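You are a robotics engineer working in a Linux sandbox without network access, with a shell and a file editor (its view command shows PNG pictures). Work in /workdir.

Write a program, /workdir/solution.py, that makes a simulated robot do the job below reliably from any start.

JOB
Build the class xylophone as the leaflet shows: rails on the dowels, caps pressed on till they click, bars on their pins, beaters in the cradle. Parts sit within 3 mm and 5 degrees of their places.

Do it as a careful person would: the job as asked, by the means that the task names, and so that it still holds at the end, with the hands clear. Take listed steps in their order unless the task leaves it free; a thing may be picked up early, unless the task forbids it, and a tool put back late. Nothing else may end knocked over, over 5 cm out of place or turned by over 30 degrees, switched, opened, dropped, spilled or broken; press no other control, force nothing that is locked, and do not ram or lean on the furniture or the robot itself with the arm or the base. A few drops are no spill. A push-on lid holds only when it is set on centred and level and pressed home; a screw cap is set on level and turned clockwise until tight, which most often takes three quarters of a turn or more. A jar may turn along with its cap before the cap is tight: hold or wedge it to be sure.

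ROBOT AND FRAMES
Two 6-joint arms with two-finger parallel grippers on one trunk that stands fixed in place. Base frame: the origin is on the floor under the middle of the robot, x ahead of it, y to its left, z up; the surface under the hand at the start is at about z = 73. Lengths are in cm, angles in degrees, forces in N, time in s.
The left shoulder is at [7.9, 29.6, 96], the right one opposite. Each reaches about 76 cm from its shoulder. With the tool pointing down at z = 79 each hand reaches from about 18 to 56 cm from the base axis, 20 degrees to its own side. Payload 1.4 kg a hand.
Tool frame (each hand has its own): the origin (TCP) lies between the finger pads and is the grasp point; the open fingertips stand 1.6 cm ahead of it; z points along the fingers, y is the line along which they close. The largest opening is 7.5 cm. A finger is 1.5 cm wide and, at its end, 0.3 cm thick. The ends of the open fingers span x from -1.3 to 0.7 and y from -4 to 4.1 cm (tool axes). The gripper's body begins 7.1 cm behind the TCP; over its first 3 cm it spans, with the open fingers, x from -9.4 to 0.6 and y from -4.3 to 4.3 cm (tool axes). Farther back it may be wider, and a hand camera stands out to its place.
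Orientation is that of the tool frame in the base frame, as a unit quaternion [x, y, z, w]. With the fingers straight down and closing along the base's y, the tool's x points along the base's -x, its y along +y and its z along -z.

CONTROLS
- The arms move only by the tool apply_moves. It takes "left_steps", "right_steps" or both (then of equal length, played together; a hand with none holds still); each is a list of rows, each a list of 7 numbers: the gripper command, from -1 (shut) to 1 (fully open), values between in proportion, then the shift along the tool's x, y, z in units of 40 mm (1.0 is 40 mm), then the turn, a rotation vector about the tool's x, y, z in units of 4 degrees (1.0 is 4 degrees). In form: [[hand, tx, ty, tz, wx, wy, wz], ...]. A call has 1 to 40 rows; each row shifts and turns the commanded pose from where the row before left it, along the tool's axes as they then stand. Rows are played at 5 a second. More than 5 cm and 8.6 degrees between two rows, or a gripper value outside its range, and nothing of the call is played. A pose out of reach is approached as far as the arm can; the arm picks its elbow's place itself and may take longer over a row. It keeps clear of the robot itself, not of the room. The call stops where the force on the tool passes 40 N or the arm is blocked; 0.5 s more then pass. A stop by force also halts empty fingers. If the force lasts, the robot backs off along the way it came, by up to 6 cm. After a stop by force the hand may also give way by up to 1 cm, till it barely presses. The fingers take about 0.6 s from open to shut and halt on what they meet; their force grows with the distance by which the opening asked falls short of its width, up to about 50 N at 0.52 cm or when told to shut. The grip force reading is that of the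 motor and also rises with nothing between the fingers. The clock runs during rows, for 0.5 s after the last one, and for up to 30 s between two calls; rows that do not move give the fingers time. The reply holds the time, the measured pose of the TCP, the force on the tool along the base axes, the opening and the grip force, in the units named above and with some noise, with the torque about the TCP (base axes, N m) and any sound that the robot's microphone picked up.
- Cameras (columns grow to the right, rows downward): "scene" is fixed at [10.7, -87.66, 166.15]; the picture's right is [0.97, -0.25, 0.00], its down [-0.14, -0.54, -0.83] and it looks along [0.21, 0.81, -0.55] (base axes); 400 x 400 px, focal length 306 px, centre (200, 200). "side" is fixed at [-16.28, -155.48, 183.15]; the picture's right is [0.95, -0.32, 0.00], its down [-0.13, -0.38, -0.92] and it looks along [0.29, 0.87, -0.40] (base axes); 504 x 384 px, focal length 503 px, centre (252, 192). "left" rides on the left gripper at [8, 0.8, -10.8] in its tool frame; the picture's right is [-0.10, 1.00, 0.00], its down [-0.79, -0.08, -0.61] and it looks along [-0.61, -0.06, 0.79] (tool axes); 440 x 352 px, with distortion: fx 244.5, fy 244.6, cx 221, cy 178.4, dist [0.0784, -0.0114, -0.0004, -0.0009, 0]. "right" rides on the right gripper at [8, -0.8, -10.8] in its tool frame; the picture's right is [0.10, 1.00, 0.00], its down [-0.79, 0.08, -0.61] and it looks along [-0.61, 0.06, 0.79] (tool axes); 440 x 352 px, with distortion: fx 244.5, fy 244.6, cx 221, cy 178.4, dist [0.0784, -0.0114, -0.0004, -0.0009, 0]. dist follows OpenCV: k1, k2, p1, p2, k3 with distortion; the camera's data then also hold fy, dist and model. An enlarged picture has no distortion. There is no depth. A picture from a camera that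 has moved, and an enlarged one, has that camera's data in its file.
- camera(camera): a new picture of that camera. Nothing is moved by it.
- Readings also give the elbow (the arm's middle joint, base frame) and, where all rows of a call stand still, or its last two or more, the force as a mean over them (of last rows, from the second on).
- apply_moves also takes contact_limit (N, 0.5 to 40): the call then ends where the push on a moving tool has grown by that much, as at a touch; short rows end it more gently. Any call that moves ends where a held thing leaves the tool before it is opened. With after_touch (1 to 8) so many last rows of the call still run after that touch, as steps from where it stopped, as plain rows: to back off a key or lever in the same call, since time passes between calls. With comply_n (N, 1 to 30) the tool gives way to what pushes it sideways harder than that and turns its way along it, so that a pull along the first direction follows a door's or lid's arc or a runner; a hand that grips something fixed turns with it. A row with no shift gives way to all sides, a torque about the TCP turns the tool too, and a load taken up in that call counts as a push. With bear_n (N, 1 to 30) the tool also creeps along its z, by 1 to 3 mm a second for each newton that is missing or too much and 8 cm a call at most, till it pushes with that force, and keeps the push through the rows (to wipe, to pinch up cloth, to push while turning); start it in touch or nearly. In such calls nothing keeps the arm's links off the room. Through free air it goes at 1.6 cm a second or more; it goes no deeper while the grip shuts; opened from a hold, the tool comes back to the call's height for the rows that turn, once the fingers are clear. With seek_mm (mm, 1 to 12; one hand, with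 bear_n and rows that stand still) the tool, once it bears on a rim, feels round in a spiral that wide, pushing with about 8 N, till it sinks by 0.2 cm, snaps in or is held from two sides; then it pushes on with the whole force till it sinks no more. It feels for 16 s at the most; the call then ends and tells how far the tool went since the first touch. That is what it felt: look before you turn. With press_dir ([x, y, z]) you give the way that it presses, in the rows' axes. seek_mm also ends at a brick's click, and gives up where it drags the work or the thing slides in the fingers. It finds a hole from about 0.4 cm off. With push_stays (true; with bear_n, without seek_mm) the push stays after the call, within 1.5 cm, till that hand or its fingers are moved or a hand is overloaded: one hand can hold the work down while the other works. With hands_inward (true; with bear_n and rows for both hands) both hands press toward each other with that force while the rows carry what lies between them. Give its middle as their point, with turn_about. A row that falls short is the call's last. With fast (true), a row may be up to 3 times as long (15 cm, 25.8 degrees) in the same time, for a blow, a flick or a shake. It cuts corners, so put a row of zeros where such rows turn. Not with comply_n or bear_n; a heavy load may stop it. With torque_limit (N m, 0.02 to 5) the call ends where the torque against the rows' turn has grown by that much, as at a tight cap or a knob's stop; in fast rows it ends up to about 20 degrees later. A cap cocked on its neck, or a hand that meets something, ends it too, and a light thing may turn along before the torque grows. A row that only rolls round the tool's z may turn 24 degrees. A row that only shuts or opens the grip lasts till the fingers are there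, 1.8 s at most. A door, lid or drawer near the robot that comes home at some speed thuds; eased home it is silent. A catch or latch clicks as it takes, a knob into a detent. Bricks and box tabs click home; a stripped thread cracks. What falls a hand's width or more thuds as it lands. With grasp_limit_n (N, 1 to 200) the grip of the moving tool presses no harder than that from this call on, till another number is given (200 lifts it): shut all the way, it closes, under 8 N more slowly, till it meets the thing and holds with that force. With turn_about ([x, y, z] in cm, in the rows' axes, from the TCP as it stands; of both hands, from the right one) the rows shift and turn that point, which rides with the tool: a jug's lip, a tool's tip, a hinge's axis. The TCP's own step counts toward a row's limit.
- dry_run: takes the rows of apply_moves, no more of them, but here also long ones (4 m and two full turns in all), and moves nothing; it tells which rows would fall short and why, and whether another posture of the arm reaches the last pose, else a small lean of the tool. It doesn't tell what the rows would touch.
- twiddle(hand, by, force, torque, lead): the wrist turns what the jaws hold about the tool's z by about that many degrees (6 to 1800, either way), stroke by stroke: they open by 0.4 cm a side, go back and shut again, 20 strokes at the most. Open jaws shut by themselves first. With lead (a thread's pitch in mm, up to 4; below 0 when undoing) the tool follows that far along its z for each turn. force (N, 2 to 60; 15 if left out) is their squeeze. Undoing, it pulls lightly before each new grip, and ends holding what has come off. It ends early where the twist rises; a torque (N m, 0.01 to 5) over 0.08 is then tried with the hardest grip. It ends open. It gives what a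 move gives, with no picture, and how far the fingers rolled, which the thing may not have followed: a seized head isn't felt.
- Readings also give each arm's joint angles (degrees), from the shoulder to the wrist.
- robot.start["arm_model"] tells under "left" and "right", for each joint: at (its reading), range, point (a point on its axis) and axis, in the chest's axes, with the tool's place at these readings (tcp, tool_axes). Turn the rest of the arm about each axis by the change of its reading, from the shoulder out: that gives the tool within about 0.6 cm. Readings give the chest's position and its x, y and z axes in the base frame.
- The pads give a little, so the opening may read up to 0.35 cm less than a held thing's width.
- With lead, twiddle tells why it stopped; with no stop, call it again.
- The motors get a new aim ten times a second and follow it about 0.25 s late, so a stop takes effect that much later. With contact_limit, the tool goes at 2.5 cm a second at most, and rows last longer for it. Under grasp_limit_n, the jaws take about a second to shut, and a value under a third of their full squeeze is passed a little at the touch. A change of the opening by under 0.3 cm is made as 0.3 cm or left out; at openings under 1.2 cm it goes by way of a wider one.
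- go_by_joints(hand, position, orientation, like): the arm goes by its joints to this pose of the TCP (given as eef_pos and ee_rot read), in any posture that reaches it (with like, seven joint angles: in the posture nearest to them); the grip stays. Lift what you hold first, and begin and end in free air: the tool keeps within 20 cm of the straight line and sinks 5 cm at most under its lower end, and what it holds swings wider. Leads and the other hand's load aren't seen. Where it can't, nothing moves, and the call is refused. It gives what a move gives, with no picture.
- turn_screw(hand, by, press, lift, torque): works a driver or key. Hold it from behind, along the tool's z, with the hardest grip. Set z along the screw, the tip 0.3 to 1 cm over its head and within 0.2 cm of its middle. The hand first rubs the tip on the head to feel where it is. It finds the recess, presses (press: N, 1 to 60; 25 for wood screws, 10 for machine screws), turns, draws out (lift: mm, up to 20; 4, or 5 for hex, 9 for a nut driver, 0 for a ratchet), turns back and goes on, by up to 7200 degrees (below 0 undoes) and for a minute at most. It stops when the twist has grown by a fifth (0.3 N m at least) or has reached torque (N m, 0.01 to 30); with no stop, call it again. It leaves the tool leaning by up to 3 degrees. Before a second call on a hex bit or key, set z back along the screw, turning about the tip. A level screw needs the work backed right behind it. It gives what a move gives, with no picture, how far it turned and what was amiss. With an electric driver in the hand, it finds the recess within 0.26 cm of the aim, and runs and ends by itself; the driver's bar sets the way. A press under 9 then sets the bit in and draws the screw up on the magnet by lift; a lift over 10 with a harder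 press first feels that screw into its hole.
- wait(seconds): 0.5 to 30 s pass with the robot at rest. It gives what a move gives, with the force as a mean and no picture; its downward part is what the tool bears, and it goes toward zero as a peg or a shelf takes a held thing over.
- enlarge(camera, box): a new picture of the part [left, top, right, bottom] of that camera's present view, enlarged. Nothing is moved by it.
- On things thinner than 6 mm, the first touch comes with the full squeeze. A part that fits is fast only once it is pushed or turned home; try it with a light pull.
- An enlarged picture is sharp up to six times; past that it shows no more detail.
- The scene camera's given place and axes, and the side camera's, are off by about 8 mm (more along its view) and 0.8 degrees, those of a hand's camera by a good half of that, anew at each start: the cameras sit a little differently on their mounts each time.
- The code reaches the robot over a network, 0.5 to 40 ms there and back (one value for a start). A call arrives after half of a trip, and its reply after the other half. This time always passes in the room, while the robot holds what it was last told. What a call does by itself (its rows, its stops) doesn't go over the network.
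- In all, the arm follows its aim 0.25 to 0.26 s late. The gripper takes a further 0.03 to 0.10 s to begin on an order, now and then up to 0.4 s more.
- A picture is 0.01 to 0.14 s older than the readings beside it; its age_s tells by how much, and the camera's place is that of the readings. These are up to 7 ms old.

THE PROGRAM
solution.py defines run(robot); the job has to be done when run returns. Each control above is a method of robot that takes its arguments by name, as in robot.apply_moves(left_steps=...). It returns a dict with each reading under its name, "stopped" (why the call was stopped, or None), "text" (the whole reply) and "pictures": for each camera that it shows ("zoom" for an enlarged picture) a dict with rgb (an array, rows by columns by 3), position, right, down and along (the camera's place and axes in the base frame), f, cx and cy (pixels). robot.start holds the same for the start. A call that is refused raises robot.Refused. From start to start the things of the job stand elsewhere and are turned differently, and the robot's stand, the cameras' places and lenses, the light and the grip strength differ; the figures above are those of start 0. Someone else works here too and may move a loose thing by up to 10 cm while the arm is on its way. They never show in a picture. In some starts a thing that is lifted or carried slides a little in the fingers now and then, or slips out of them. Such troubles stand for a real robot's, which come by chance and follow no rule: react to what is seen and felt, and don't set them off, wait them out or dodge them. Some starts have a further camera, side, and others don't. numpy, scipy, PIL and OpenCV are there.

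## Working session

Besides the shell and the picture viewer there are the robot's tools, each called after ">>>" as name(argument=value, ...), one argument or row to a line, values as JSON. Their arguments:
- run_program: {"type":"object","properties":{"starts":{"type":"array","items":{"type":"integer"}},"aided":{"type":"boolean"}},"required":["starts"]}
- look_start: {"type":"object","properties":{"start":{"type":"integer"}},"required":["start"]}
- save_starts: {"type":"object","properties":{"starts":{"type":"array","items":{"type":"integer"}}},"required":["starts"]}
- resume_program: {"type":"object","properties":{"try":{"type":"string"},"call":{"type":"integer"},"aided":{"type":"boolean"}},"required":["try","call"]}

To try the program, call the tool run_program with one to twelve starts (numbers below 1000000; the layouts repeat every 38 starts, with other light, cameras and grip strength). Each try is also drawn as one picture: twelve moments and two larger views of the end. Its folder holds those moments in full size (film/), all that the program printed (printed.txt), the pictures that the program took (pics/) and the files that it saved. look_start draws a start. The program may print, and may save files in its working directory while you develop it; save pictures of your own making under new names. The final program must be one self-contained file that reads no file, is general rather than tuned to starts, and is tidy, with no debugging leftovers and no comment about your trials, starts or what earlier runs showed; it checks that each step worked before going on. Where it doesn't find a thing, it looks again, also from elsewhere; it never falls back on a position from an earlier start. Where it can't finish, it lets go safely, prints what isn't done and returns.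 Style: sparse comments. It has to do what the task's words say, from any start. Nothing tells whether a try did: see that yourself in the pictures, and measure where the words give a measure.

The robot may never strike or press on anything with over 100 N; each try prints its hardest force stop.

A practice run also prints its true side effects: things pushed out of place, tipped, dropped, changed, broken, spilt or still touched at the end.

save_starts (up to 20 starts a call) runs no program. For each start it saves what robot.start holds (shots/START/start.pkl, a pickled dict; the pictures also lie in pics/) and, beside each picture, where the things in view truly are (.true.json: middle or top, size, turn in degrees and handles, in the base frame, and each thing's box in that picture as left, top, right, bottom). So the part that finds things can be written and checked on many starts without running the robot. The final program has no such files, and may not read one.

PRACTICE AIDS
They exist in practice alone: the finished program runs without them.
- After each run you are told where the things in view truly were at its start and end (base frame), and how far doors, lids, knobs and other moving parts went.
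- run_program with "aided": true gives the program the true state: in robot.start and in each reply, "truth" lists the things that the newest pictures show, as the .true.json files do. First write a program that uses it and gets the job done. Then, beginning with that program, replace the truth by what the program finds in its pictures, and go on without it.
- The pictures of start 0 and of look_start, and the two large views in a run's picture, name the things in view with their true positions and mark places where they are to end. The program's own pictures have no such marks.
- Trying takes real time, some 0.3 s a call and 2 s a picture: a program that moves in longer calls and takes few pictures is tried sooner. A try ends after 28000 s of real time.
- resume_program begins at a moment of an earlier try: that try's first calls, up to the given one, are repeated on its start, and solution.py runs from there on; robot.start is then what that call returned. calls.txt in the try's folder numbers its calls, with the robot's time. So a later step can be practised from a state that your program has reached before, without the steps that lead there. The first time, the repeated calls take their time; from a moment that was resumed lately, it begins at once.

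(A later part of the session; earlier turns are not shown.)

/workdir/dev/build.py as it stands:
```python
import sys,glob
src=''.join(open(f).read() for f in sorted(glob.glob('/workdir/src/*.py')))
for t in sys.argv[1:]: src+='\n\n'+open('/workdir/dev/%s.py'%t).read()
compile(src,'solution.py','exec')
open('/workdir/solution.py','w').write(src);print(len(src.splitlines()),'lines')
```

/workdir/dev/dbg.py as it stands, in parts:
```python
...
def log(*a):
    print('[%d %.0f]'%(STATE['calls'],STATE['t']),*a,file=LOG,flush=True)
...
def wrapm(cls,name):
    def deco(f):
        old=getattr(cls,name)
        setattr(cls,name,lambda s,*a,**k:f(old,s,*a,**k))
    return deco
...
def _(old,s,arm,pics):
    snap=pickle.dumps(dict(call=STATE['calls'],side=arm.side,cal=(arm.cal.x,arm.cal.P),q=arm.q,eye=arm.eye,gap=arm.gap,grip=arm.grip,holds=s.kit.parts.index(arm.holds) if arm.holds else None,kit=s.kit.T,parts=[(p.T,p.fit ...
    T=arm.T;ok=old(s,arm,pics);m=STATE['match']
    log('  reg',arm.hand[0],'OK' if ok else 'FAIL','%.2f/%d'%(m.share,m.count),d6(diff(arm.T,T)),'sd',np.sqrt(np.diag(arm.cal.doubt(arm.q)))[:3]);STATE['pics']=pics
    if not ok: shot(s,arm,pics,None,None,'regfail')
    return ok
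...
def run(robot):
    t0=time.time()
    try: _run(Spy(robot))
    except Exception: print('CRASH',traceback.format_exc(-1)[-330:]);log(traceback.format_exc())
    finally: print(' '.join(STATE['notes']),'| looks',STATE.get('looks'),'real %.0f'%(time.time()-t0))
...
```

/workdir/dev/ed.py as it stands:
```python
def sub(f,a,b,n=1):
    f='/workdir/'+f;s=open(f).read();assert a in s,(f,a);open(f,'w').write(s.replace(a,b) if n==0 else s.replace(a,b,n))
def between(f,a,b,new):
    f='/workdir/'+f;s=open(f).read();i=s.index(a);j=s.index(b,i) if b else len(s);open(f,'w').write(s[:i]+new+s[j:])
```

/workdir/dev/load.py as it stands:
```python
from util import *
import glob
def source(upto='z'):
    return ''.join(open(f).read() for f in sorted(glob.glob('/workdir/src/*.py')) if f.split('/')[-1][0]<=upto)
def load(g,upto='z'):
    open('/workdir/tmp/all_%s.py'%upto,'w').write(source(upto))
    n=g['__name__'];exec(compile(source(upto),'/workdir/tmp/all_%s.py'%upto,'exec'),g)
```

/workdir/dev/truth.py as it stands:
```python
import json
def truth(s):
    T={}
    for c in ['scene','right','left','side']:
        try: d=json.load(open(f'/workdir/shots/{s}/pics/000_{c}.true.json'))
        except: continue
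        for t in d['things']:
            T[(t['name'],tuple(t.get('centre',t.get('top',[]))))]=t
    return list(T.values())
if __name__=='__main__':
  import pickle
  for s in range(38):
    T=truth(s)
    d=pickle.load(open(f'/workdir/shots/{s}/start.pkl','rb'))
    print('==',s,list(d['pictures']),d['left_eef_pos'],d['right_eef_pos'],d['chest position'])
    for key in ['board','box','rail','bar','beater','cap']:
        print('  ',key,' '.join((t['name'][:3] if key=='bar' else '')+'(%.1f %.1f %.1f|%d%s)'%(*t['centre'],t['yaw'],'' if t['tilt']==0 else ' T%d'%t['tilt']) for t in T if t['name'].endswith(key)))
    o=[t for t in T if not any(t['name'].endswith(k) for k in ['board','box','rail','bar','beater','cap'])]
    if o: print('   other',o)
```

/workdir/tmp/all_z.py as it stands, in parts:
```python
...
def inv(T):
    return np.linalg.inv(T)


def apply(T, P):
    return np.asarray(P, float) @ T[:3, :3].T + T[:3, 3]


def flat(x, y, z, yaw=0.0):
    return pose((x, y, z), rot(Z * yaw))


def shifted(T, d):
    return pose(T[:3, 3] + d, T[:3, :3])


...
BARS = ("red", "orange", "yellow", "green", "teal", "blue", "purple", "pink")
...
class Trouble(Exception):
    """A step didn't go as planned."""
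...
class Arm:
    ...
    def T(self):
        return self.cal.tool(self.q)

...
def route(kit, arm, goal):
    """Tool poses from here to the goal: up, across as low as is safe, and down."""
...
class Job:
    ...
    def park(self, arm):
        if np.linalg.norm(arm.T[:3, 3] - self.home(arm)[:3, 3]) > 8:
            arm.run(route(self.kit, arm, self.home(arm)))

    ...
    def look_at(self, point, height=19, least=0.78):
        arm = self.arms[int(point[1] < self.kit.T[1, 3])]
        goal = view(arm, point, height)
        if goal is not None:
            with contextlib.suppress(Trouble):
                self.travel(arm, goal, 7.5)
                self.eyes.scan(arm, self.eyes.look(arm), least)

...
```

View /workdir/tmp/a.png

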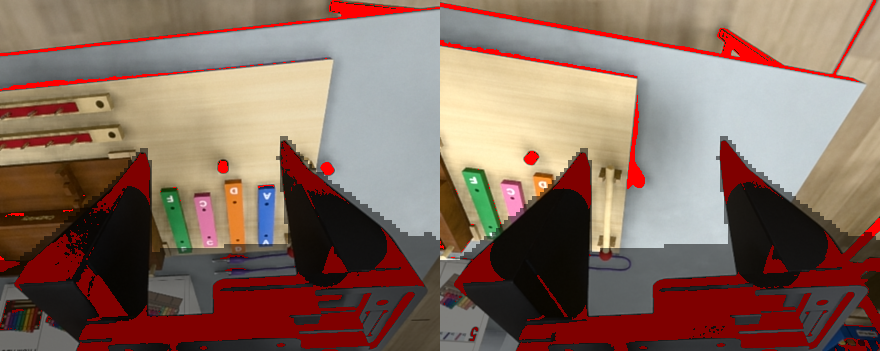

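```bash
cd /workdir; python3 - <<'E'
import sys,json,glob
for f in sorted(glob.glob('shots/19/**/*.true.json',recursive=True))[:3]:
    j=json.load(open(f));print(f,type(j))
    L=j if isinstance(j,list) else j.get('things',j)
    for t in L:
        if any(k in t['name'] for k in('cap','red','rail')): print(t)
    break
E
cat > dev/drop.py <<'E'
RNG=np.random.default_rng(int(abs(time.time()*1e3))%2**31);DROPPED=set();KINDS=[None]
@wrapm(Job,'put_on')
def _(old,s,arm,T):
    part=arm.holds
    if KINDS[0] is None: KINDS[0]=RNG.random()<DROP_RAILS
    if id(part) in DROPPED or (part.kind=='rail' and not KINDS[0]) or RNG.random()>DROP_SHARE: return old(s,arm,T)
    DROPPED.add(id(part));s.park(s.arms[arm is s.arms[0]])
    path=route(s.kit,arm,shifted(T@arm.grip,Z*(part.guide+2)));k=int(RNG.integers(1,len(path)+1))
    rob=arm.robot;oa=rob.apply_moves
    def am(**kw):
        for rows in kw.values():
            for r in rows[-3:]: r[0]=min(1,(part.width+1.2)/3.75-1)
        return oa(**kw)
    if k>38: arm.run(path[:k-30]);path=path[k-30:];k=30
    rob.__dict__['apply_moves']=am
    try: arm.run(path[:k+1])
    finally: del rob.__dict__['apply_moves']
    arm.opening=part.width+1.2
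    log('DROP',part.kind,s.kit.parts.index(part),'row %d/%d'%(k,len(path)),apply(inv(s.kit.T),arm.T[:3,3]));STATE['notes'].append('DROP')
    raise Trouble('dropped')
@wrapm(Job,'fit')
def _(old,s,kind,place):
    try: old(s,kind,place);log('RESULT ok',kind)
    except Trouble:
        log('RESULT fail',kind);STATE['notes'].append('GIVEUP')
        if kind=='rail': raise
        ps=[p for p in s.kit.parts if p.kind==kind and not p.fitted];p=next((p for p in ps if id(p) in DROPPED),ps[0]);p.fitted=True;p.last=None
        if p.T is None or p.kind=='cap': p.T=s.kit.T@flat(-40,70,-20)
E
cat > dev/drop0.py <<'E'
DROP_RAILS,DROP_SHARE=.3,1
@wrapm(Job,'search')
def _(old,s,parts):
    last=[p for p in parts if p.T is None and p.last is not None]
    if not last:
        if s.kit.parts[0].fitted: return
        return old(s,parts)
    p=last[0];pt=np.r_[p.last[:2],s.kit.T[2,3]];name=p.name if p.kind in BARS else p.kind
    for k,(d,h) in enumerate((((0,0),19),((-5,7),17),((-5,-7),17))):
        if id(p) in DROPPED and not hasattr(p,'shown') or k==0: s.look_at(pt+(*d,0),h,.72)
    p.shown=1;p.last=None
    p.tries=getattr(p,'tries',0)+1
    if p.tries>2: raise Trouble('enough')
E
cd dev; cat > e.py <<'E'
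from ed import *
sub('dev/dbg.py',"dict(call=STATE['calls'],","dict(truth=STATE['last'],call=STATE['calls'],")
E
python3 e.py; cd ..; python3 dev/build.py dbg drop drop0;  (python3 dev/mock.py 3 > tmp/m2.txt 2>&1 & python3 dev/mock.py 9 > tmp/m10.txt 2>&1; wait); for f in tmp/m2.txt tmp/m10.txt; do tail -n 3 $f; done
```

```text
shots/19/pics/000_left.true.json <class 'dict'>
{'name': 'pinned felt rail', 'centre': [35.3, -11.0, 75.7], 'size': [33.5, 1.8, 3.1], 'yaw': -90.0, 'tilt': 0, 'foot_top_z': [74.2, 77.3]}
{'name': 'pinned felt rail', 'centre': [39.3, -11.0, 75.7], 'size': [33.5, 1.8, 3.1], 'yaw': -90.0, 'tilt': 0, 'foot_top_z': [74.2, 77.3]}
{'name': 'red note bar', 'centre': [56.7, -36.6, 74.7], 'size': [2.5, 17.0, 1.1], 'yaw': -90.0, 'tilt': 0, 'foot_top_z': [74.2, 75.3]}
{'name': 'black dowel cap', 'centre': [47.7, 24.2, 75.0], 'size': [1.6, 1.6, 1.6], 'yaw': 164.0, 'tilt': 0, 'foot_top_z': [74.2, 75.8], 'box': [107, 169, 118, 180]}
{'name': 'black dowel cap', 'centre': [37.8, 20.9, 75.0], 'size': [1.6, 1.6, 1.6], 'yaw': -88.0, 'tilt': 0, 'foot_top_z': [74.2, 75.8], 'box': [57, 126, 73, 139]}
{'name': 'black dowel cap', 'centre': [44.4, -46.6, 75.0], 'size': [1.6, 1.6, 1.6], 'yaw': 142.0, 'tilt': 0, 'foot_top_z': [74.2, 75.8]}
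{'name': 'black dowel cap', 'centre': [67.9, -42.2, 73.8], 'size': [1.6, 1.6, 1.6], 'yaw': 140.0, 'tilt': 88, 'foot_top_z': [72.7, 74.9]}
1717 lines
MOCK drop beater 4.007535446577663
rai@52 rai@97 cap@141 DROP [159 dropped] lose cap DROP [193 dropped] lose cap cap@251 DROP [270 dropped] lose cap cap@327 DROP [345 dropped] lose cap cap@401 set red@469 DROP [487 dropped] lose red lose red ora@551 DROP [569 dropped] lose orange yel@629 DROP [647 dropped] lose yellow gre@707 DROP [726 dropped] lose green tea@785 DROP [802 dropped] lose teal blu@862 set [899 blue bar has moved] DROP [918 dropped] lose blue pur@979 DROP [997 dropped] lose purple pin@1058 set DROP [1106 dropped] lose pink bea@1168 DROP [1186 dropped] lose beater lose beater lose beater [1217 enough] GIVEUP bea@1217 DROP [1235 dropped] lose beater | looks 51 real 150
not in place: []

rai@105 DROP [123 dropped] lose rail rai@187 DROP [204 dropped] lose rail cap@267 DROP [286 dropped] lose cap cap@343 DROP [361 dropped] lose cap cap@418 DROP [437 dropped] lose cap cap@496 DROP [515 dropped] lose cap red@571 DROP [589 dropped] lose red [608 red bar isn't found] GIVEUP ora@608 DROP [627 dropped] lose orange yel@688 DROP [706 dropped] lose yellow gre@766 set DROP [814 dropped] lose green tea@876 DROP [893 dropped] lose teal lose teal lose teal [917 enough] GIVEUP blu@917 set DROP [964 dropped] lose blue [981 blue bar isn't found] GIVEUP pur@981 DROP [998 dropped] lose purple pin@1058 set DROP [1105 dropped] lose pink [1233 pink bar doesn't go on] set [1355 pink bar doesn't go on] set [1475 pink bar doesn't go on] set [1592 pink bar doesn't go on] set [1707 pink bar doesn't go on] set [1827 pink bar doesn't go on] set [1949 pink bar doesn't go on] set [2069 pink bar doesn't go on] set [2187 pink bar doesn't go on] set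 [2305 pink bar doesn't go on] set [2316 pink bar doesn't get to its place] GIVEUP bea@2316 DROP [2335 dropped] lose beater | looks 60 real 266
not in place: ['red', 'teal', 'blue', 'pink', 'beater', 'beater']
```

```bash
cd /workdir; cat >> dev/drop0.py <<'E'
@wrapm(Job,'choose')
def _(old,s,kind,targets):
    s.cnt=s.cnt+1 if getattr(s,'tg',None) is targets else 1;s.tg=targets
    if s.cnt>5: raise Trouble('enough')
    return old(s,kind,targets)
@wrapm(Job,'lower_onto')
def _(old,s,arm,T):
    s.nsink=0;return old(s,arm,T)
@wrapm(Job,'sink')
def _(old,s,*a):
    s.nsink+=1
    if s.nsink>3: s.cnt+=2;raise Trouble('no go')
    return old(s,*a)
E
python3 dev/build.py dbg drop drop0; python3 dev/mock.py 9 | tail -n 2
```

```text
1730 lines
rai@105 rai@151 cap@196 DROP [215 dropped] lose cap cap@271 DROP [289 dropped] lose cap cap@346 DROP [365 dropped] lose cap cap@425 DROP [444 dropped] lose cap red@500 DROP [517 dropped] lose red [532 red bar isn't found] GIVEUP ora@532 DROP [549 dropped] lose orange yel@610 DROP [628 dropped] lose yellow [713 no go] set [793 no go] set [804 enough] GIVEUP gre@804 set DROP [846 dropped] lose green tea@907 DROP [924 dropped] lose teal blu@980 set DROP [1028 dropped] lose blue pur@1091 DROP [1108 dropped] lose purple pin@1165 set DROP [1211 dropped] lose pink bea@1271 DROP [1290 dropped] lose beater bea@1345 DROP [1364 dropped] lose beater | looks 55 real 277
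not in place: ['red', 'yellow']
```

>>> run_program(
  starts=[193,194,199,201,205,208,212,213,215,221,192,197],
  aided=true,
)

```text
start 193: the program ran to its end; ended at 1498 s after 1088 calls; force stops 0; side effects: none; picture: runs/027_start193/film.png
truly, at the start (base frame, cm): pinned felt rail middle [25.3, -6.0, 75.7], turned -90.0 degrees; pinned felt rail middle [29.3, -6.0, 75.7], turned -90.0 degrees; red note bar middle [38.3, -30.6, 74.7], turned 90.0 degrees; orange note bar middle [46.7, 24.5, 74.7], turned -90.0 degrees; yellow note bar middle [47.1, -39.3, 74.7], turned -110.0 degrees; green note bar middle [46.7, 14.7, 74.7], turned -90.0 degrees; teal note bar middle [46.7, -26.7, 74.7], turned -90.0 degrees; blue note bar middle [46.7, 29.4, 74.7], turned -90.0 degrees; purple note bar middle [30.7, -41.3, 74.7], turned -6.0 degrees; pink note bar middle [46.7, 19.6, 74.7], turned -90.0 degrees; xylophone beater middle [44.9, 34.2, 76.1], turned 91.0 degrees; xylophone beater middle [44.8, -46.2, 76.1], turned 91.0 degrees; black dowel cap middle [29.1, 27.0, 75.0], turned 144.0 degrees; black dowel cap middle [37.7, 29.4, 75.0], turned -103.0 degrees; black dowel cap middle [25.7, -30.7, 75.0], turned 47.0 degrees; black dowel cap middle [34.7, -38.6, 75.0], turned -180.0 degrees
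truly, at the end (base frame, cm): pinned felt rail middle [44.0, -6.0, 79.7], turned -86.0 degrees; pinned felt rail middle [52.1, -6.0, 79.7], turned -94.0 degrees; red note bar middle [49.9, -9.4, 80.9], turned 90.0 degrees; orange note bar middle [48.1, 2.0, 80.2], turned -90.0 degrees; yellow note bar middle [47.3, -28.3, 75.8], turned -103.0 degrees; green note bar middle [48.2, -4.3, 80.2], turned -91.0 degrees; teal note bar middle [46.7, -26.7, 74.7], turned -90.0 degrees; blue note bar middle [45.5, -6.7, 81.3], turned 89.0 degrees; purple note bar middle [48.0, -13.9, 80.2], turned 90.0 degrees; pink note bar middle [30.6, 11.0, 74.7], turned 176.0 degrees; xylophone beater middle [38.7, 11.2, 78.2], turned 35.0 degrees; xylophone beater middle [37.7, -20.2, 77.4], turned 23.0 degrees; black dowel cap middle [53.1, 9.6, 80.2], turned 137.0 degrees; black dowel cap middle [30.7, 13.2, 76.1], turned 167.0 degrees; black dowel cap middle [46.3, -5.0, 75.8], turned 73.0 degrees; black dowel cap middle [51.1, -21.7, 80.2], turned 168.0 degrees
rai@68 rai@128 cap@191 DROP [209 dropped] lose cap DROP [245 dropped] lose cap cap@311 DROP [329 dropped] lose cap cap@390 DROP [407 dropped] lose cap lose cap lose cap lose cap [471 enough] GIVEUP cap@471 lose cap [490 cap isn't found] GIVEUP red@490 DROP [508 dropped] lose red [524 red bar isn't found] GIVEUP ora@524 DROP [541 dropped] lose orange yel@600 DROP [619 dropped] lose yellow [641 yellow bar has moved] lose yellow lose yellow [652 enough] GIVEUP gre@652 DROP [672 dropped] lose green tea@733 lose teal [738 teal bar isn't found] GIVEUP blu@738 set DROP [787 dropped] lose blue lose blue [809 blue bar isn't found] GIVEUP pur@809 DROP [826 dropped] lose purple pin@885 set DROP [933 dropped] lose pink [950 pink bar isn't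 found] GIVEUP bea@950 DROP [967 dropped] lose beater [990 beater has moved] lose beater [1005 fingers didn't close on beater] lose beater [1029 fingers didn't close on beater] [1037 enough] GIVEUP bea@1037 DROP [1056 dropped] lose beater lose beater [1080 beater isn't where it was] [1087 beater isn't found] GIVEUP | looks 55 real 2062

start 194: the program ran to its end; ended at 1389 s after 1170 calls; force stops 0; side effects: none; picture: runs/027_start194/film.png
truly, at the start (base frame, cm): pinned felt rail middle [25.3, -11.0, 75.7], turned -90.0 degrees; pinned felt rail middle [29.5, -6.5, 75.7], turned -91.0 degrees; red note bar middle [46.7, -36.6, 74.7], turned -90.0 degrees; orange note bar middle [37.4, 18.6, 74.7], turned 91.0 degrees; yellow note bar middle [51.1, -46.4, 74.7], turned -91.0 degrees; green note bar middle [46.7, 9.7, 74.7], turned -90.0 degrees; teal note bar middle [46.7, -31.7, 74.7], turned -90.0 degrees; blue note bar middle [46.7, 24.4, 74.7], turned -90.0 degrees; purple note bar middle [29.8, -42.2, 74.7], turned -111.0 degrees; pink note bar middle [46.7, 14.6, 74.7], turned -90.0 degrees; xylophone beater middle [44.9, 29.2, 76.1], turned 91.0 degrees; xylophone beater middle [44.8, -51.2, 76.1], turned 91.0 degrees; black dowel cap middle [24.7, 15.4, 75.0], turned -40.0 degrees; black dowel cap middle [36.9, 25.6, 75.0], turned -146.0 degrees; black dowel cap middle [26.8, -32.9, 75.0], turned -61.0 degrees; black dowel cap middle [30.3, -48.1, 75.0], turned -44.0 degrees
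truly, at the end (base frame, cm): pinned felt rail middle [44.2, -11.1, 79.7], turned -87.0 degrees; pinned felt rail middle [52.2, -11.0, 79.7], turned -94.0 degrees; red note bar middle [46.9, -29.9, 75.4], turned -90.0 degrees; orange note bar middle [49.0, -1.3, 80.9], turned -177.0 degrees; yellow note bar middle [48.3, -6.2, 80.2], turned -87.0 degrees; green note bar middle [47.6, -4.5, 81.1], turned -87.0 degrees; teal note bar middle [46.7, -31.9, 74.7], turned -90.0 degrees; blue note bar middle [48.1, -15.7, 80.2], turned -89.0 degrees; purple note bar middle [48.2, -19.0, 80.2], turned -89.0 degrees; pink note bar middle [35.2, -0.3, 76.2], turned 176.0 degrees; xylophone beater middle [38.0, -11.9, 76.9], turned 0.0 degrees; xylophone beater middle [34.8, -11.8, 76.9], turned 180.0 degrees; black dowel cap middle [39.6, 13.9, 75.0], turned 7.0 degrees; black dowel cap middle [53.1, 4.6, 80.2], turned 170.0 degrees; black dowel cap middle [45.1, -26.7, 80.2], turned -115.0 degrees; black dowel cap middle [51.1, -26.7, 80.2], turned -118.0 degrees
rai@59 rai@100 cap@146 DROP [165 dropped] lose cap cap@229 DROP [248 dropped] lose cap cap@314 DROP [332 dropped] lose cap [438 no go] [439 there is no room to set cap down] [440 there is no room to set cap down] [441 there is no room to set cap down] [441 left arm doesn't get clear] GIVEUP cap@441 DROP [459 dropped] lose cap red@525 DROP [544 dropped] lose red lose red lose red [568 enough] GIVEUP ora@568 DROP [585 dropped] lose orange [599 orange bar isn't found] GIVEUP yel@599 DROP [618 dropped] lose yellow gre@696 DROP [714 dropped] lose green [730 green bar isn't found] GIVEUP tea@730 lose teal [734 teal bar isn't found] GIVEUP blu@734 set DROP [782 dropped] lose blue pur@842 DROP [859 dropped] lose purple pin@920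 set DROP [966 dropped] lose pink lose pink [1007 fingers didn't close on pink bar] [1014 pink bar isn't found] GIVEUP bea@1014 DROP [1032 dropped] lose beater bea@1092 DROP [1110 dropped] lose beater | looks 49 real 1766

start 199: the program ran to its end; ended at 1683 s after 1367 calls; force stops 0; side effects: xylo bar green is still touched; xylo beater0 is still touched; picture: runs/027_start199/film.png
truly, at the start (base frame, cm): pinned felt rail middle [30.3, -6.0, 75.7], turned -90.0 degrees; pinned felt rail middle [34.3, -6.0, 75.7], turned -90.0 degrees; red note bar middle [51.7, -31.6, 74.7], turned -90.0 degrees; orange note bar middle [51.7, 24.5, 74.7], turned -90.0 degrees; yellow note bar middle [51.7, -41.4, 74.7], turned -90.0 degrees; green note bar middle [51.7, 14.7, 74.7], turned -90.0 degrees; teal note bar middle [51.7, -26.7, 74.7], turned -90.0 degrees; blue note bar middle [51.7, 29.4, 74.7], turned -90.0 degrees; purple note bar middle [51.7, -36.5, 74.7], turned -90.0 degrees; pink note bar middle [51.7, 19.6, 74.7], turned -90.0 degrees; xylophone beater middle [49.9, 34.2, 76.1], turned 91.0 degrees; xylophone beater middle [49.8, -46.2, 76.1], turned 91.0 degrees; black dowel cap middle [41.6, 29.9, 75.0], turned -52.0 degrees; black dowel cap middle [42.4, 20.0, 75.0], turned -72.0 degrees; black dowel cap middle [40.4, -34.6, 75.0], turned -43.0 degrees; black dowel cap middle [35.0, -41.8, 75.0], turned 180.0 degrees
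truly, at the end (base frame, cm): pinned felt rail middle [49.1, -5.9, 79.7], turned -86.0 degrees; pinned felt rail middle [57.1, -6.0, 79.7], turned -93.0 degrees; red note bar middle [52.0, -18.8, 80.2], turned -91.0 degrees; orange note bar middle [53.2, 2.1, 80.2], turned 90.0 degrees; yellow note bar middle [53.1, -1.2, 80.2], turned -90.0 degrees; green note bar middle [42.4, 2.2, 77.7], turned 164.0 degrees; teal note bar middle [53.0, -7.5, 80.2], turned 89.0 degrees; blue note bar middle [53.0, -10.6, 80.2], turned 90.0 degrees; purple note bar middle [53.0, -14.0, 80.2], turned -90.0 degrees; pink note bar middle [50.0, -26.9, 74.7], turned 90.0 degrees; xylophone beater middle [43.4, -7.1, 79.2], turned -175.0 degrees; xylophone beater middle [49.8, -46.2, 76.1], turned 91.0 degrees; black dowel cap middle [58.1, 9.6, 80.2], turned -96.0 degrees; black dowel cap middle [48.0, 12.0, 75.0], turned 177.0 degrees; black dowel cap middle [56.1, -21.7, 80.2], turned -27.0 degrees; black dowel cap middle [46.1, -23.6, 75.0], turned -86.0 degrees
CRASH Traceback (most recent call last):
  File "solution.py", line 549, in joints
    T[..., :3, 3] -= x[self.LOCAL][:3]
    ~^^^^^^^^^^^^
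IndexError: too many indices for array: array is 1-dimensional, but 2 were indexed

lose beater rai@159 [227 no go] set rai@287 cap@330 DROP [348 dropped] lose cap cap@409 DROP [427 dropped] lose cap DROP [468 dropped] lose cap cap@540 DROP [558 dropped] lose cap lose cap lose cap lose cap [598 enough] GIVEUP cap@598 [609 cap isn't found] GIVEUP red@609 DROP [625 dropped] lose red [639 red bar isn't found] GIVEUP ora@639 DROP [657 dropped] lose orange yel@720 DROP [739 dropped] lose yellow gre@798 set DROP [844 dropped] lose green [861 green bar isn't found] GIVEUP tea@861 DROP [881 dropped] lose teal blu@938 set DROP [983 dropped] lose blue pur@1048 DROP [1065 dropped] lose purple pin@1138 set DROP [1182 dropped] lose pink [1275 no go] set [1290 enough] GIVEUP bea@1290 DROP [1309 dropped] lose beater [1330 beater has moved] [1335 beater has moved] | looks 66 real 2168

start 201: the program ran to its end; ended at 1829 s after 1377 calls; force stops 0; side effects: none; picture: runs/027_start201/film.png
truly, at the start (base frame, cm): pinned felt rail middle [30.3, -1.0, 75.7], turned -90.0 degrees; pinned felt rail middle [34.3, -1.0, 75.7], turned -90.0 degrees; red note bar middle [51.7, -26.6, 74.7], turned -90.0 degrees; orange note bar middle [51.7, 29.5, 74.7], turned -90.0 degrees; yellow note bar middle [51.7, -36.4, 74.7], turned -90.0 degrees; green note bar middle [51.7, 19.7, 74.7], turned -90.0 degrees; teal note bar middle [51.7, -21.7, 74.7], turned -90.0 degrees; blue note bar middle [51.7, 34.4, 74.7], turned -90.0 degrees; purple note bar middle [51.7, -31.5, 74.7], turned -90.0 degrees; pink note bar middle [39.0, 23.3, 74.7], turned 165.0 degrees; xylophone beater middle [49.9, 39.2, 76.1], turned 91.0 degrees; xylophone beater middle [49.8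, -41.2, 76.1], turned 91.0 degrees; black dowel cap middle [27.2, -3.1, 73.8], turned -178.0 degrees; black dowel cap middle [33.1, 32.9, 75.0], turned 3.0 degrees; black dowel cap middle [35.8, -31.8, 75.0], turned 87.0 degrees; black dowel cap middle [28.5, -25.9, 75.0], turned -168.0 degrees
truly, at the end (base frame, cm): pinned felt rail middle [49.1, -0.9, 79.7], turned -87.0 degrees; pinned felt rail middle [57.1, -0.9, 79.7], turned -94.0 degrees; red note bar middle [45.9, 9.1, 79.3], turned 85.0 degrees; orange note bar middle [52.3, 17.1, 75.4], turned -165.0 degrees; yellow note bar middle [54.0, 2.0, 80.9], turned 175.0 degrees; green note bar middle [51.7, 19.7, 74.7], turned -90.0 degrees; teal note bar middle [52.0, -15.7, 80.5], turned -90.0 degrees; blue note bar middle [53.1, -5.6, 80.2], turned -91.0 degrees; purple note bar middle [53.0, -8.8, 80.2], turned -90.0 degrees; pink note bar middle [53.0, -12.3, 80.2], turned -90.0 degrees; xylophone beater middle [34.8, -4.6, 75.1], turned -12.0 degrees; xylophone beater middle [39.4, -0.3, 77.4], turned 4.0 degrees; black dowel cap middle [55.0, -19.6, 75.0], turned 89.0 degrees; black dowel cap middle [53.3, 15.3, 79.0], turned -88.0 degrees; purple patch lead middle [66.1, 38.0, 73.3]; black power lead middle [66.1, -39.2, 73.3]
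rai@68 rai@113 cap@154 DROP [173 dropped] lose cap DROP [212 dropped] lose cap set DROP [324 dropped] lose cap cap@388 [397 cap has moved] DROP [418 dropped] lose cap [474 cap has moved] lose cap lose cap lose cap lose cap [506 cap can't be taken where it lies] GIVEUP cap@506 [515 cap isn't found] GIVEUP cap@515 [515 cap isn't found] GIVEUP red@515 set DROP [560 dropped] lose red [574 red bar isn't found] GIVEUP ora@574 DROP [589 dropped] lose orange [606 orange bar isn't found] GIVEUP yel@606 DROP [624 dropped] lose yellow [640 yellow bar isn't found] GIVEUP gre@640 [651 fingers don't get down around green bar] [663 fingers don't get down around green bar] [675 fingers don't get down around green bar] [687 fingers don't get down around green bar] [699 fingers don't get down around green bar] [701 enough] GIVEUP tea@701 DROP [721 dropped] lose teal lose teal lose teal [745 enough] GIVEUP blu@745 set DROP [790 dropped] lose blue pur@852 DROP [872 dropped] lose purple pin@929 set DROP [976 dropped] lose pink bea@1035 DROP [1054 dropped] lose beater [1137 no go] set [1217 beater isn't seen between fingers] set [1228 enough] GIVEUP bea@1228 DROP [1246 dropped] lose beater [1305 beater isn't seated] lose beater [1368 beater isn't seated] lose beater [1376 enough] GIVEUP | looks 54 real 2499

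start 205: the program ran to its end; ended at 1968 s after 1633 calls; force stops 0; side effects: none; picture: runs/027_start205/film.png
truly, at the start (base frame, cm): pinned felt rail middle [30.3, -6.0, 75.7], turned -90.0 degrees; pinned felt rail middle [34.3, -6.0, 75.7], turned -90.0 degrees; red note bar middle [51.7, -31.6, 74.7], turned -90.0 degrees; orange note bar middle [51.7, 24.5, 74.7], turned -90.0 degrees; yellow note bar middle [51.7, -41.4, 74.7], turned -90.0 degrees; green note bar middle [54.7, 14.8, 74.7], turned -88.0 degrees; teal note bar middle [51.7, -26.7, 74.7], turned -90.0 degrees; blue note bar middle [38.8, 23.3, 74.7], turned 5.0 degrees; purple note bar middle [51.7, -36.5, 74.7], turned -90.0 degrees; pink note bar middle [58.3, 28.7, 74.7], turned -88.0 degrees; xylophone beater middle [49.9, 34.2, 76.1], turned 91.0 degrees; xylophone beater middle [49.8, -46.2, 76.1], turned 91.0 degrees; black dowel cap middle [33.6, 14.4, 75.0], turned -132.0 degrees; black dowel cap middle [41.5, 14.0, 75.0], turned 145.0 degrees; black dowel cap middle [35.7, -42.5, 75.0], turned -158.0 degrees; black dowel cap middle [41.1, -25.7, 75.0], turned -167.0 degrees
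truly, at the end (base frame, cm): pinned felt rail middle [49.2, -6.0, 79.7], turned -86.0 degrees; pinned felt rail middle [57.2, -6.0, 79.7], turned -93.0 degrees; red note bar middle [52.3, 4.0, 80.9], turned 179.0 degrees; orange note bar middle [34.7, 3.1, 74.7], turned -180.0 degrees; yellow note bar middle [53.1, -1.2, 80.2], turned -90.0 degrees; green note bar middle [53.3, -5.9, 80.2], turned -91.0 degrees; teal note bar middle [35.0, -14.8, 74.7], turned 0.0 degrees; blue note bar middle [53.2, -10.7, 80.2], turned -90.0 degrees; purple note bar middle [53.2, -15.5, 80.9], turned -13.0 degrees; pink note bar middle [49.9, -26.9, 74.7], turned 90.0 degrees; xylophone beater middle [42.9, -6.4, 76.9], turned 180.0 degrees; xylophone beater middle [39.7, -6.7, 76.9], turned 0.0 degrees; black dowel cap middle [44.9, 10.3, 75.8], turned -144.0 degrees; black dowel cap middle [58.1, 9.7, 80.2], turned 145.0 degrees; black power lead middle [66.1, -44.2, 73.3]; black power plug middle [64.0, -33.0, 73.6], turned 0.0 degrees
rai@66 rai@130 cap@208 DROP [226 dropped] lose cap DROP [270 dropped] lose cap cap@345 DROP [364 dropped] lose cap DROP [399 dropped] lose cap [440 cap has slid in fingers] set [498 stopped in row 4 (right hand): arm was blocked] [501 cap isn't seated] [516 cap has moved] [518 enough] GIVEUP cap@518 [529 cap has moved] cap@576 lose cap lose cap [602 enough] GIVEUP red@602 set DROP [647 dropped] lose red [661 red bar isn't found] GIVEUP ora@661 DROP [678 dropped] lose orange [767 no go] set [848 no go] set [858 enough] GIVEUP yel@858 DROP [876 dropped] lose yellow gre@938 set DROP [982 dropped] lose green lose green [1004 green bar isn't found] GIVEUP tea@1004 DROP [1024 dropped] lose teal set [1058 stopped in row 6 (right hand): held thing left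] lose teal [1148 no go] set [1160 enough] GIVEUP blu@1160 set DROP [1211 dropped] lose blue pur@1273 DROP [1290 dropped] lose purple lose purple [1321 fingers didn't close on purple bar] [1328 purple bar isn't found] GIVEUP pin@1328 set DROP [1374 dropped] lose pink [1456 no go] set [1467 enough] GIVEUP bea@1467 DROP [1485 dropped] lose beater lose beater [1512 beater isn't where it was] set DROP [1563 dropped] lose beater [1587 beater has moved] [1589 enough] GIVEUP bea@1589 | looks 54 real 2486

start 208: the program ran to its end; ended at 1928 s after 1529 calls; force stops 0; side effects: none; picture: runs/027_start208/film.png
truly, at the start (base frame, cm): pinned felt rail middle [29.5, 3.4, 75.7], turned -85.0 degrees; pinned felt rail middle [34.3, -6.0, 75.7], turned -90.0 degrees; red note bar middle [51.7, -31.6, 74.7], turned -90.0 degrees; orange note bar middle [49.1, 24.0, 74.7], turned 94.0 degrees; yellow note bar middle [51.7, -41.4, 74.7], turned -90.0 degrees; green note bar middle [51.7, 14.7, 74.7], turned -90.0 degrees; teal note bar middle [34.4, -33.8, 74.7], turned -85.0 degrees; blue note bar middle [57.3, 29.6, 74.7], turned 83.0 degrees; purple note bar middle [59.0, -36.4, 74.7], turned 100.0 degrees; pink note bar middle [51.7, 19.6, 74.7], turned -90.0 degrees; xylophone beater middle [49.9, 34.2, 76.1], turned 91.0 degrees; xylophone beater middle [49.8, -46.2, 76.1], turned 91.0 degrees; black dowel cap middle [37.8, 24.1, 75.0], turned 122.0 degrees; black dowel cap middle [38.9, 30.6, 75.0], turned 113.0 degrees; black dowel cap middle [33.0, -27.4, 75.0], turned -56.0 degrees; xylophone work board middle [44.6, -6.0, 74.8], turned -90.0 degrees
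truly, at the end (base frame, cm): pinned felt rail middle [49.1, -6.1, 79.7], turned -86.0 degrees; pinned felt rail middle [57.1, -6.0, 79.7], turned -94.0 degrees; red note bar middle [51.5, -24.1, 75.2], turned -90.0 degrees; orange note bar middle [52.4, 17.6, 75.4], turned 90.0 degrees; yellow note bar middle [53.0, -2.9, 80.2], turned -91.0 degrees; green note bar middle [39.0, 6.1, 76.8], turned 24.0 degrees; teal note bar middle [51.8, -15.7, 80.2], turned 90.0 degrees; blue note bar middle [53.0, -10.9, 80.2], turned -90.0 degrees; purple note bar middle [49.9, -29.9, 74.7], turned 88.0 degrees; pink note bar middle [51.7, 19.6, 74.7], turned -90.0 degrees; xylophone beater middle [35.1, -9.7, 75.1], turned -177.0 degrees; xylophone beater middle [31.8, -5.1, 75.1], turned -179.0 degrees; black dowel cap middle [40.4, 15.1, 75.0], turned 164.0 degrees; black dowel cap middle [38.3, 22.5, 75.0], turned -159.0 degrees; black power plug middle [64.0, -33.0, 73.6], turned 0.0 degrees; black power lead middle [66.1, -44.2, 73.3]
rai@147 rai@192 cap@249 DROP [268 dropped] lose cap [352 no go] set [441 no go] set [452 enough] GIVEUP cap@452 DROP [472 dropped] lose cap DROP [513 dropped] lose cap cap@574 lose cap lose cap [592 cap isn't found] GIVEUP cap@592 [599 cap isn't found] GIVEUP red@599 DROP [615 dropped] lose red lose red lose red [638 enough] GIVEUP ora@638 DROP [654 dropped] lose orange lose orange lose orange [678 enough] GIVEUP yel@678 DROP [698 dropped] lose yellow [717 yellow bar isn't found] GIVEUP gre@717 lose green set DROP [766 dropped] lose green [773 green bar isn't found] GIVEUP tea@773 DROP [791 dropped] lose teal [805 teal bar isn't found] GIVEUP blu@805 set DROP [853 dropped] lose blue pur@916 DROP [934 dropped] lose purple [1019 no go] set [1107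 no go] set [1119 enough] GIVEUP pin@1119 lose pink lose pink lose pink [1128 pink bar can't be taken where it lies] GIVEUP bea@1128 DROP [1145 dropped] lose beater [1232 no go] set [1312 no go] set [1324 enough] GIVEUP bea@1324 DROP [1344 dropped] lose beater [1431 no go] set [1514 no go] set [1526 enough] GIVEUP | looks 60 real 2647

start 212: the program ran to its end; ended at 1427 s after 1185 calls; force stops 0; side effects: none; picture: runs/027_start212/film.png
truly, at the start (base frame, cm): pinned felt rail middle [30.3, -6.0, 75.7], turned -90.0 degrees; pinned felt rail middle [34.3, -6.0, 75.7], turned -90.0 degrees; red note bar middle [51.7, -31.6, 74.7], turned -90.0 degrees; orange note bar middle [51.7, 24.5, 74.7], turned -90.0 degrees; yellow note bar middle [51.7, -41.4, 74.7], turned -90.0 degrees; green note bar middle [51.7, 14.7, 74.7], turned -90.0 degrees; teal note bar middle [51.7, -26.7, 74.7], turned -90.0 degrees; blue note bar middle [51.7, 29.4, 74.7], turned -90.0 degrees; purple note bar middle [51.7, -36.5, 74.7], turned -90.0 degrees; pink note bar middle [33.5, 25.5, 74.7], turned -94.0 degrees; xylophone beater middle [49.9, 34.2, 76.1], turned 91.0 degrees; xylophone beater middle [49.8, -46.2, 76.1], turned 91.0 degrees; black dowel cap middle [45.1, 18.0, 75.0], turned 92.0 degrees; black dowel cap middle [31.1, 13.6, 75.0], turned 149.0 degrees; black dowel cap middle [34.8, -38.1, 75.0], turned 50.0 degrees; black dowel cap middle [29.2, -26.1, 75.0], turned -71.0 degrees
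truly, at the end (base frame, cm): pinned felt rail middle [49.1, -6.0, 79.7], turned -86.0 degrees; pinned felt rail middle [57.1, -6.0, 79.7], turned -93.0 degrees; red note bar middle [53.2, 5.3, 80.2], turned 91.0 degrees; orange note bar middle [53.2, 2.1, 80.2], turned -90.0 degrees; yellow note bar middle [53.1, -1.2, 80.2], turned -90.0 degrees; green note bar middle [40.0, 9.4, 76.2], turned -22.0 degrees; teal note bar middle [52.2, -15.0, 80.9], turned 162.0 degrees; blue note bar middle [35.5, 12.6, 76.6], turned 179.0 degrees; purple note bar middle [52.8, -16.2, 80.9], turned -138.0 degrees; pink note bar middle [52.8, -27.0, 74.7], turned 90.0 degrees; xylophone beater middle [42.9, -6.8, 76.9], turned 0.0 degrees; xylophone beater middle [5.3, -18.0, 5.5], turned 90.0 degrees; black dowel cap middle [48.1, 9.6, 80.2], turned 59.0 degrees; black dowel cap middle [58.1, 9.6, 80.2], turned 175.0 degrees; black dowel cap middle [56.2, -21.7, 80.2], turned -11.0 degrees; black dowel cap middle [40.7, -28.2, 75.0], turned -176.0 degrees
rai@64 rai@107 [125 stopped in row 10 (right hand): held thing lef] lose rail cap@179 DROP [197 dropped] lose cap cap@262 DROP [281 dropped] lose cap DROP [315 dropped] lose cap cap@384 DROP [402 dropped] lose cap cap@468 lose cap lose cap [480 enough] GIVEUP red@480 set DROP [528 dropped] lose red ora@591 DROP [607 dropped] lose orange yel@667 DROP [686 dropped] lose yellow gre@743 set DROP [795 dropped] lose green [812 green bar isn't found] GIVEUP tea@812 DROP [831 dropped] lose teal [849 teal bar isn't found] GIVEUP blu@849 set lose blue [884 blue bar isn't where it was] [892 blue bar isn't found] GIVEUP pur@892 DROP [912 dropped] lose purple [926 purple bar isn't found] GIVEUP pin@926 set [960 pink bar has moved] DROP [980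 dropped] lose pink [1065 no go] set [1075 enough] GIVEUP bea@1075 DROP [1093 dropped] lose beater bea@1150 DROP [1168 dropped] lose beater [1184 beater isn't found] GIVEUP | looks 49 real 1746

start 213: the program ran to its end; ended at 1650 s after 1264 calls; force stops 0; side effects: xylo beater1 is still touched; picture: runs/027_start213/film.png
truly, at the start (base frame, cm): pinned felt rail middle [30.3, -11.0, 75.7], turned -90.0 degrees; pinned felt rail middle [34.3, -11.0, 75.7], turned -90.0 degrees; red note bar middle [51.7, -36.6, 74.7], turned -90.0 degrees; orange note bar middle [51.7, 19.5, 74.7], turned -90.0 degrees; yellow note bar middle [51.7, -46.4, 74.7], turned -90.0 degrees; green note bar middle [51.7, 9.7, 74.7], turned -90.0 degrees; teal note bar middle [34.0, -35.7, 74.7], turned 61.0 degrees; blue note bar middle [51.7, 24.4, 74.7], turned -90.0 degrees; purple note bar middle [51.7, -41.5, 74.7], turned -90.0 degrees; pink note bar middle [51.7, 14.6, 74.7], turned -90.0 degrees; xylophone beater middle [49.9, 29.2, 76.1], turned 91.0 degrees; xylophone beater middle [49.8, -51.2, 76.1], turned 91.0 degrees; black dowel cap middle [32.9, 22.7, 75.0], turned -91.0 degrees; black dowel cap middle [29.2, 15.7, 75.0], turned -163.0 degrees; black dowel cap middle [35.1, -47.8, 75.0], turned -68.0 degrees; black dowel cap middle [38.4, -45.3, 75.0], turned 179.0 degrees
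truly, at the end (base frame, cm): pinned felt rail middle [49.2, -10.9, 79.7], turned -87.0 degrees; pinned felt rail middle [57.1, -11.0, 79.7], turned -94.0 degrees; red note bar middle [47.1, -14.4, 80.2], turned -177.0 degrees; orange note bar middle [54.4, 1.7, 80.2], turned -90.0 degrees; yellow note bar middle [53.2, -6.0, 80.2], turned -90.0 degrees; green note bar middle [53.3, -9.3, 80.2], turned -90.0 degrees; teal note bar middle [52.7, -17.6, 80.9], turned 179.0 degrees; blue note bar middle [34.7, -17.0, 74.7], turned 180.0 degrees; purple note bar middle [51.3, -41.7, 74.7], turned -88.0 degrees; pink note bar middle [41.9, -5.0, 77.5], turned 138.0 degrees; xylophone beater middle [48.2, 19.9, 75.1], turned 72.0 degrees; xylophone beater middle [42.4, -11.8, 79.6], turned -178.0 degrees; black dowel cap middle [58.1, 4.6, 80.2], turned -75.0 degrees; black dowel cap middle [41.1, 10.8, 75.0], turned -103.0 degrees; black dowel cap middle [56.1, -26.7, 80.2], turned 120.0 degrees; xylophone work board middle [44.6, -11.0, 74.8], turned -90.0 degrees
CRASH Traceback (most recent call last):
  File "solution.py", line 549, in joints
    T[..., :3, 3] -= x[self.LOCAL][:3]
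    ~^^^^^^^^^^^^
IndexError: too many indices for array: array is 1-dimensional, but 2 were indexed

rai@79 rai@123 cap@170 DROP [188 dropped] lose cap cap@254 DROP [273 dropped] lose cap DROP [308 dropped] lose cap cap@372 DROP [389 dropped] lose cap [427 cap isn't seen between fingers] set [464 cap isn't seen between fingers] set [499 cap isn't seen between fingers] set [533 cap isn't seen between fingers] set [546 enough] GIVEUP cap@546 red@591 DROP [608 dropped] lose red [626 red bar isn't found] GIVEUP ora@626 DROP [644 dropped] lose orange [660 orange bar isn't found] GIVEUP yel@660 DROP [679 dropped] lose yellow gre@733 set DROP [781 dropped] lose green tea@843 DROP [860 dropped] lose teal lose teal [876 teal bar isn't found] GIVEUP blu@876 set DROP [924 dropped] lose blue [1013 no go] set [1024 enough] GIVEUP pur@1024 DROP [1039 dropped] lose purple [1070 stopped in row 5 (right hand): held thing left] lose purple [1078 purple bar isn't found] GIVEUP pin@1078 set DROP [1123 dropped] lose pink lose pink lose pink [1154 pink bar isn't where it was] [1161 enough] GIVEUP bea@1161 DROP [1180 dropped] lose beater DROP [1216 dropped] lose beater | looks 51 real 1989

start 215: the program ran to its end; ended at 1664 s after 1367 calls; force stops 0; side effects: none; picture: runs/027_start215/film.png
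truly, at the start (base frame, cm): pinned felt rail middle [30.3, 4.0, 75.7], turned -90.0 degrees; pinned felt rail middle [34.3, 4.0, 75.7], turned -90.0 degrees; red note bar middle [51.7, -21.6, 74.7], turned -90.0 degrees; orange note bar middle [51.7, 34.5, 74.7], turned -90.0 degrees; yellow note bar middle [51.7, -31.4, 74.7], turned -90.0 degrees; green note bar middle [51.7, 24.7, 74.7], turned -90.0 degrees; teal note bar middle [32.6, -26.2, 74.7], turned -27.0 degrees; blue note bar middle [36.5, 34.9, 74.7], turned -178.0 degrees; purple note bar middle [51.7, -26.5, 74.7], turned -90.0 degrees; pink note bar middle [51.7, 29.6, 74.7], turned -90.0 degrees; xylophone beater middle [49.9, 44.2, 76.1], turned 90.0 degrees; xylophone beater middle [49.8, -36.2, 76.1], turned 90.0 degrees; black dowel cap middle [34.1, 22.9, 75.0], turned -82.0 degrees; black dowel cap middle [40.7, -31.1, 75.0], turned 10.0 degrees; black dowel cap middle [41.8, -26.0, 75.0], turned 48.0 degrees; xylophone work board middle [44.6, 4.0, 74.8], turned -90.0 degrees
truly, at the end (base frame, cm): pinned felt rail middle [49.1, 4.0, 79.7], turned -86.0 degrees; pinned felt rail middle [57.1, 4.0, 79.7], turned -93.0 degrees; red note bar middle [53.2, 15.3, 80.2], turned 90.0 degrees; orange note bar middle [53.3, 13.5, 81.0], turned -90.0 degrees; yellow note bar middle [53.2, 8.9, 80.2], turned 90.0 degrees; green note bar middle [53.2, 5.8, 80.2], turned -90.0 degrees; teal note bar middle [53.8, 0.5, 80.9], turned -178.0 degrees; blue note bar middle [35.0, -2.0, 74.7], turned -1.0 degrees; purple note bar middle [53.2, -3.8, 80.2], turned -90.0 degrees; pink note bar middle [53.1, -7.2, 80.2], turned -90.0 degrees; xylophone beater middle [43.0, 3.3, 76.9], turned 0.0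 degrees; xylophone beater middle [39.6, 3.4, 76.9], turned 0.0 degrees; black dowel cap middle [42.8, 27.6, 75.0], turned -142.0 degrees
rai@65 rai@108 cap@166 DROP [183 dropped] lose cap DROP [221 dropped] lose cap set DROP [289 dropped] lose cap cap@344 DROP [362 dropped] lose cap cap@424 lose cap lose cap lose cap lose cap [442 enough] GIVEUP cap@442 lose cap [453 enough] GIVEUP red@453 set DROP [498 dropped] lose red ora@557 DROP [576 dropped] lose orange lose orange [590 orange bar isn't found] GIVEUP yel@590 [604 fingers don't get down around yellow bar] [612 yellow bar has moved] set DROP [658 dropped] lose yellow gre@716 DROP [733 dropped] lose green tea@791 DROP [809 dropped] lose teal [826 teal bar isn't found] GIVEUP blu@826 DROP [844 dropped] lose blue [931 no go] set [1017 no go] set [1027 enough] GIVEUP pur@1027 DROP [1043 dropped] lose purple pin@1105 DROP [1121 dropped] lose pink bea@1179 DROP [1196 dropped] lose beater bea@1261 set DROP [1304 dropped] lose beater | looks 52 real 2126

start 221: the program ran to its end; ended at 1750 s after 1413 calls; force stops 0; side effects: xylo cap3 on the floor; xylo beater1 on the floor; picture: runs/027_start221/film.png
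truly, at the start (base frame, cm): pinned felt rail middle [30.3, -6.0, 75.7], turned -90.0 degrees; pinned felt rail middle [34.3, -6.0, 75.7], turned -90.0 degrees; red note bar middle [29.1, -32.9, 74.7], turned -20.0 degrees; orange note bar middle [51.7, 24.5, 74.7], turned -90.0 degrees; yellow note bar middle [51.7, -41.4, 74.7], turned -90.0 degrees; green note bar middle [36.3, 18.0, 74.7], turned -76.0 degrees; teal note bar middle [51.7, -26.7, 74.7], turned -90.0 degrees; blue note bar middle [51.7, 29.4, 74.7], turned -90.0 degrees; purple note bar middle [51.7, -36.5, 74.7], turned -90.0 degrees; pink note bar middle [51.7, 19.6, 74.7], turned -90.0 degrees; xylophone beater middle [49.9, 34.2, 76.1], turned 90.0 degrees; xylophone beater middle [49.8, -46.2, 76.1], turned 90.0 degrees; black dowel cap middle [38.2, 29.9, 75.0], turned 159.0 degrees; black dowel cap middle [37.5, 23.7, 75.0], turned 142.0 degrees; black dowel cap middle [40.6, -38.3, 75.0], turned -144.0 degrees; black dowel cap middle [36.6, -43.1, 75.0], turned -165.0 degrees
truly, at the end (base frame, cm): pinned felt rail middle [49.0, -5.9, 79.7], turned -86.0 degrees; pinned felt rail middle [57.0, -6.0, 79.7], turned -93.0 degrees; red note bar middle [53.5, -5.4, 80.2], turned -103.0 degrees; orange note bar middle [53.0, 2.0, 80.2], turned -90.0 degrees; yellow note bar middle [52.2, -29.0, 75.3], turned -90.0 degrees; green note bar middle [34.8, -6.1, 74.7], turned 180.0 degrees; teal note bar middle [51.7, -26.7, 74.7], turned -90.0 degrees; blue note bar middle [53.2, -10.6, 80.2], turned 89.0 degrees; purple note bar middle [53.2, -13.9, 80.2], turned -90.0 degrees; pink note bar middle [50.8, -12.9, 81.5], turned 89.0 degrees; xylophone beater middle [42.8, -6.7, 76.9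], turned 0.0 degrees; xylophone beater middle [-9.1, -65.3, 0.9], turned 151.0 degrees; black dowel cap middle [55.5, 10.5, 79.0], turned -90.0 degrees; black dowel cap middle [46.9, 15.0, 75.0], turned 124.0 degrees; black dowel cap middle [43.0, -20.5, 75.8], turned -131.0 degrees; black power lead middle [66.1, -44.2, 73.3]
rai@67 rai@112 cap@156 DROP [174 dropped] lose cap DROP [208 dropped] lose cap [273 stopped in row 5 (left hand): arm was blocked;] [276 cap isn't seated] [287 cap has moved] set [317 enough] GIVEUP cap@317 DROP [334 dropped] lose cap DROP [369 dropped] lose cap [470 no go] [471 there is no room to set cap down] [472 there is no room to set cap down] [473 there is no room to set cap down] [473 right arm doesn't get clear] GIVEUP cap@473 [480 cap has moved] lose cap lose cap lose cap [547 cap isn't seated] [568 cap isn't seen between fingers] set [601 cap isn't seen between fingers] set [638 cap isn't seen between fingers] set [652 enough] GIVEUP cap@652 lose cap [658 enough] GIVEUP red@658 DROP [675 dropped] lose red [692 red bar isn't found] GIVEUP ora@692 DROP [709 dropped] lose orange yel@770 DROP [787 dropped] lose yellow lose yellow [814 yellow bar has moved] lose yellow [821 enough] GIVEUP gre@821 DROP [840 dropped] lose green [925 no go] set [1019 no go] set [1031 enough] GIVEUP tea@1031 lose teal lose teal lose teal [1040 teal bar can't be taken where it lies] GIVEUP blu@1040 set DROP [1087 dropped] lose blue pur@1151 DROP [1171 dropped] lose purple pin@1234 set DROP [1280 dropped] lose pink lose pink lose pink [1302 enough] GIVEUP bea@1302 DROP [1321 dropped] lose beater bea@1377 DROP [1395 dropped] lose beater [1412 beater isn't found] GIVEUP | looks 54 real 2207

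start 192: the program ran to its end; ended at 1671 s after 1334 calls; force stops 0; side effects: xylo beater0 on the floor; xylo beater1 is still touched; picture: runs/027_start192/film.png
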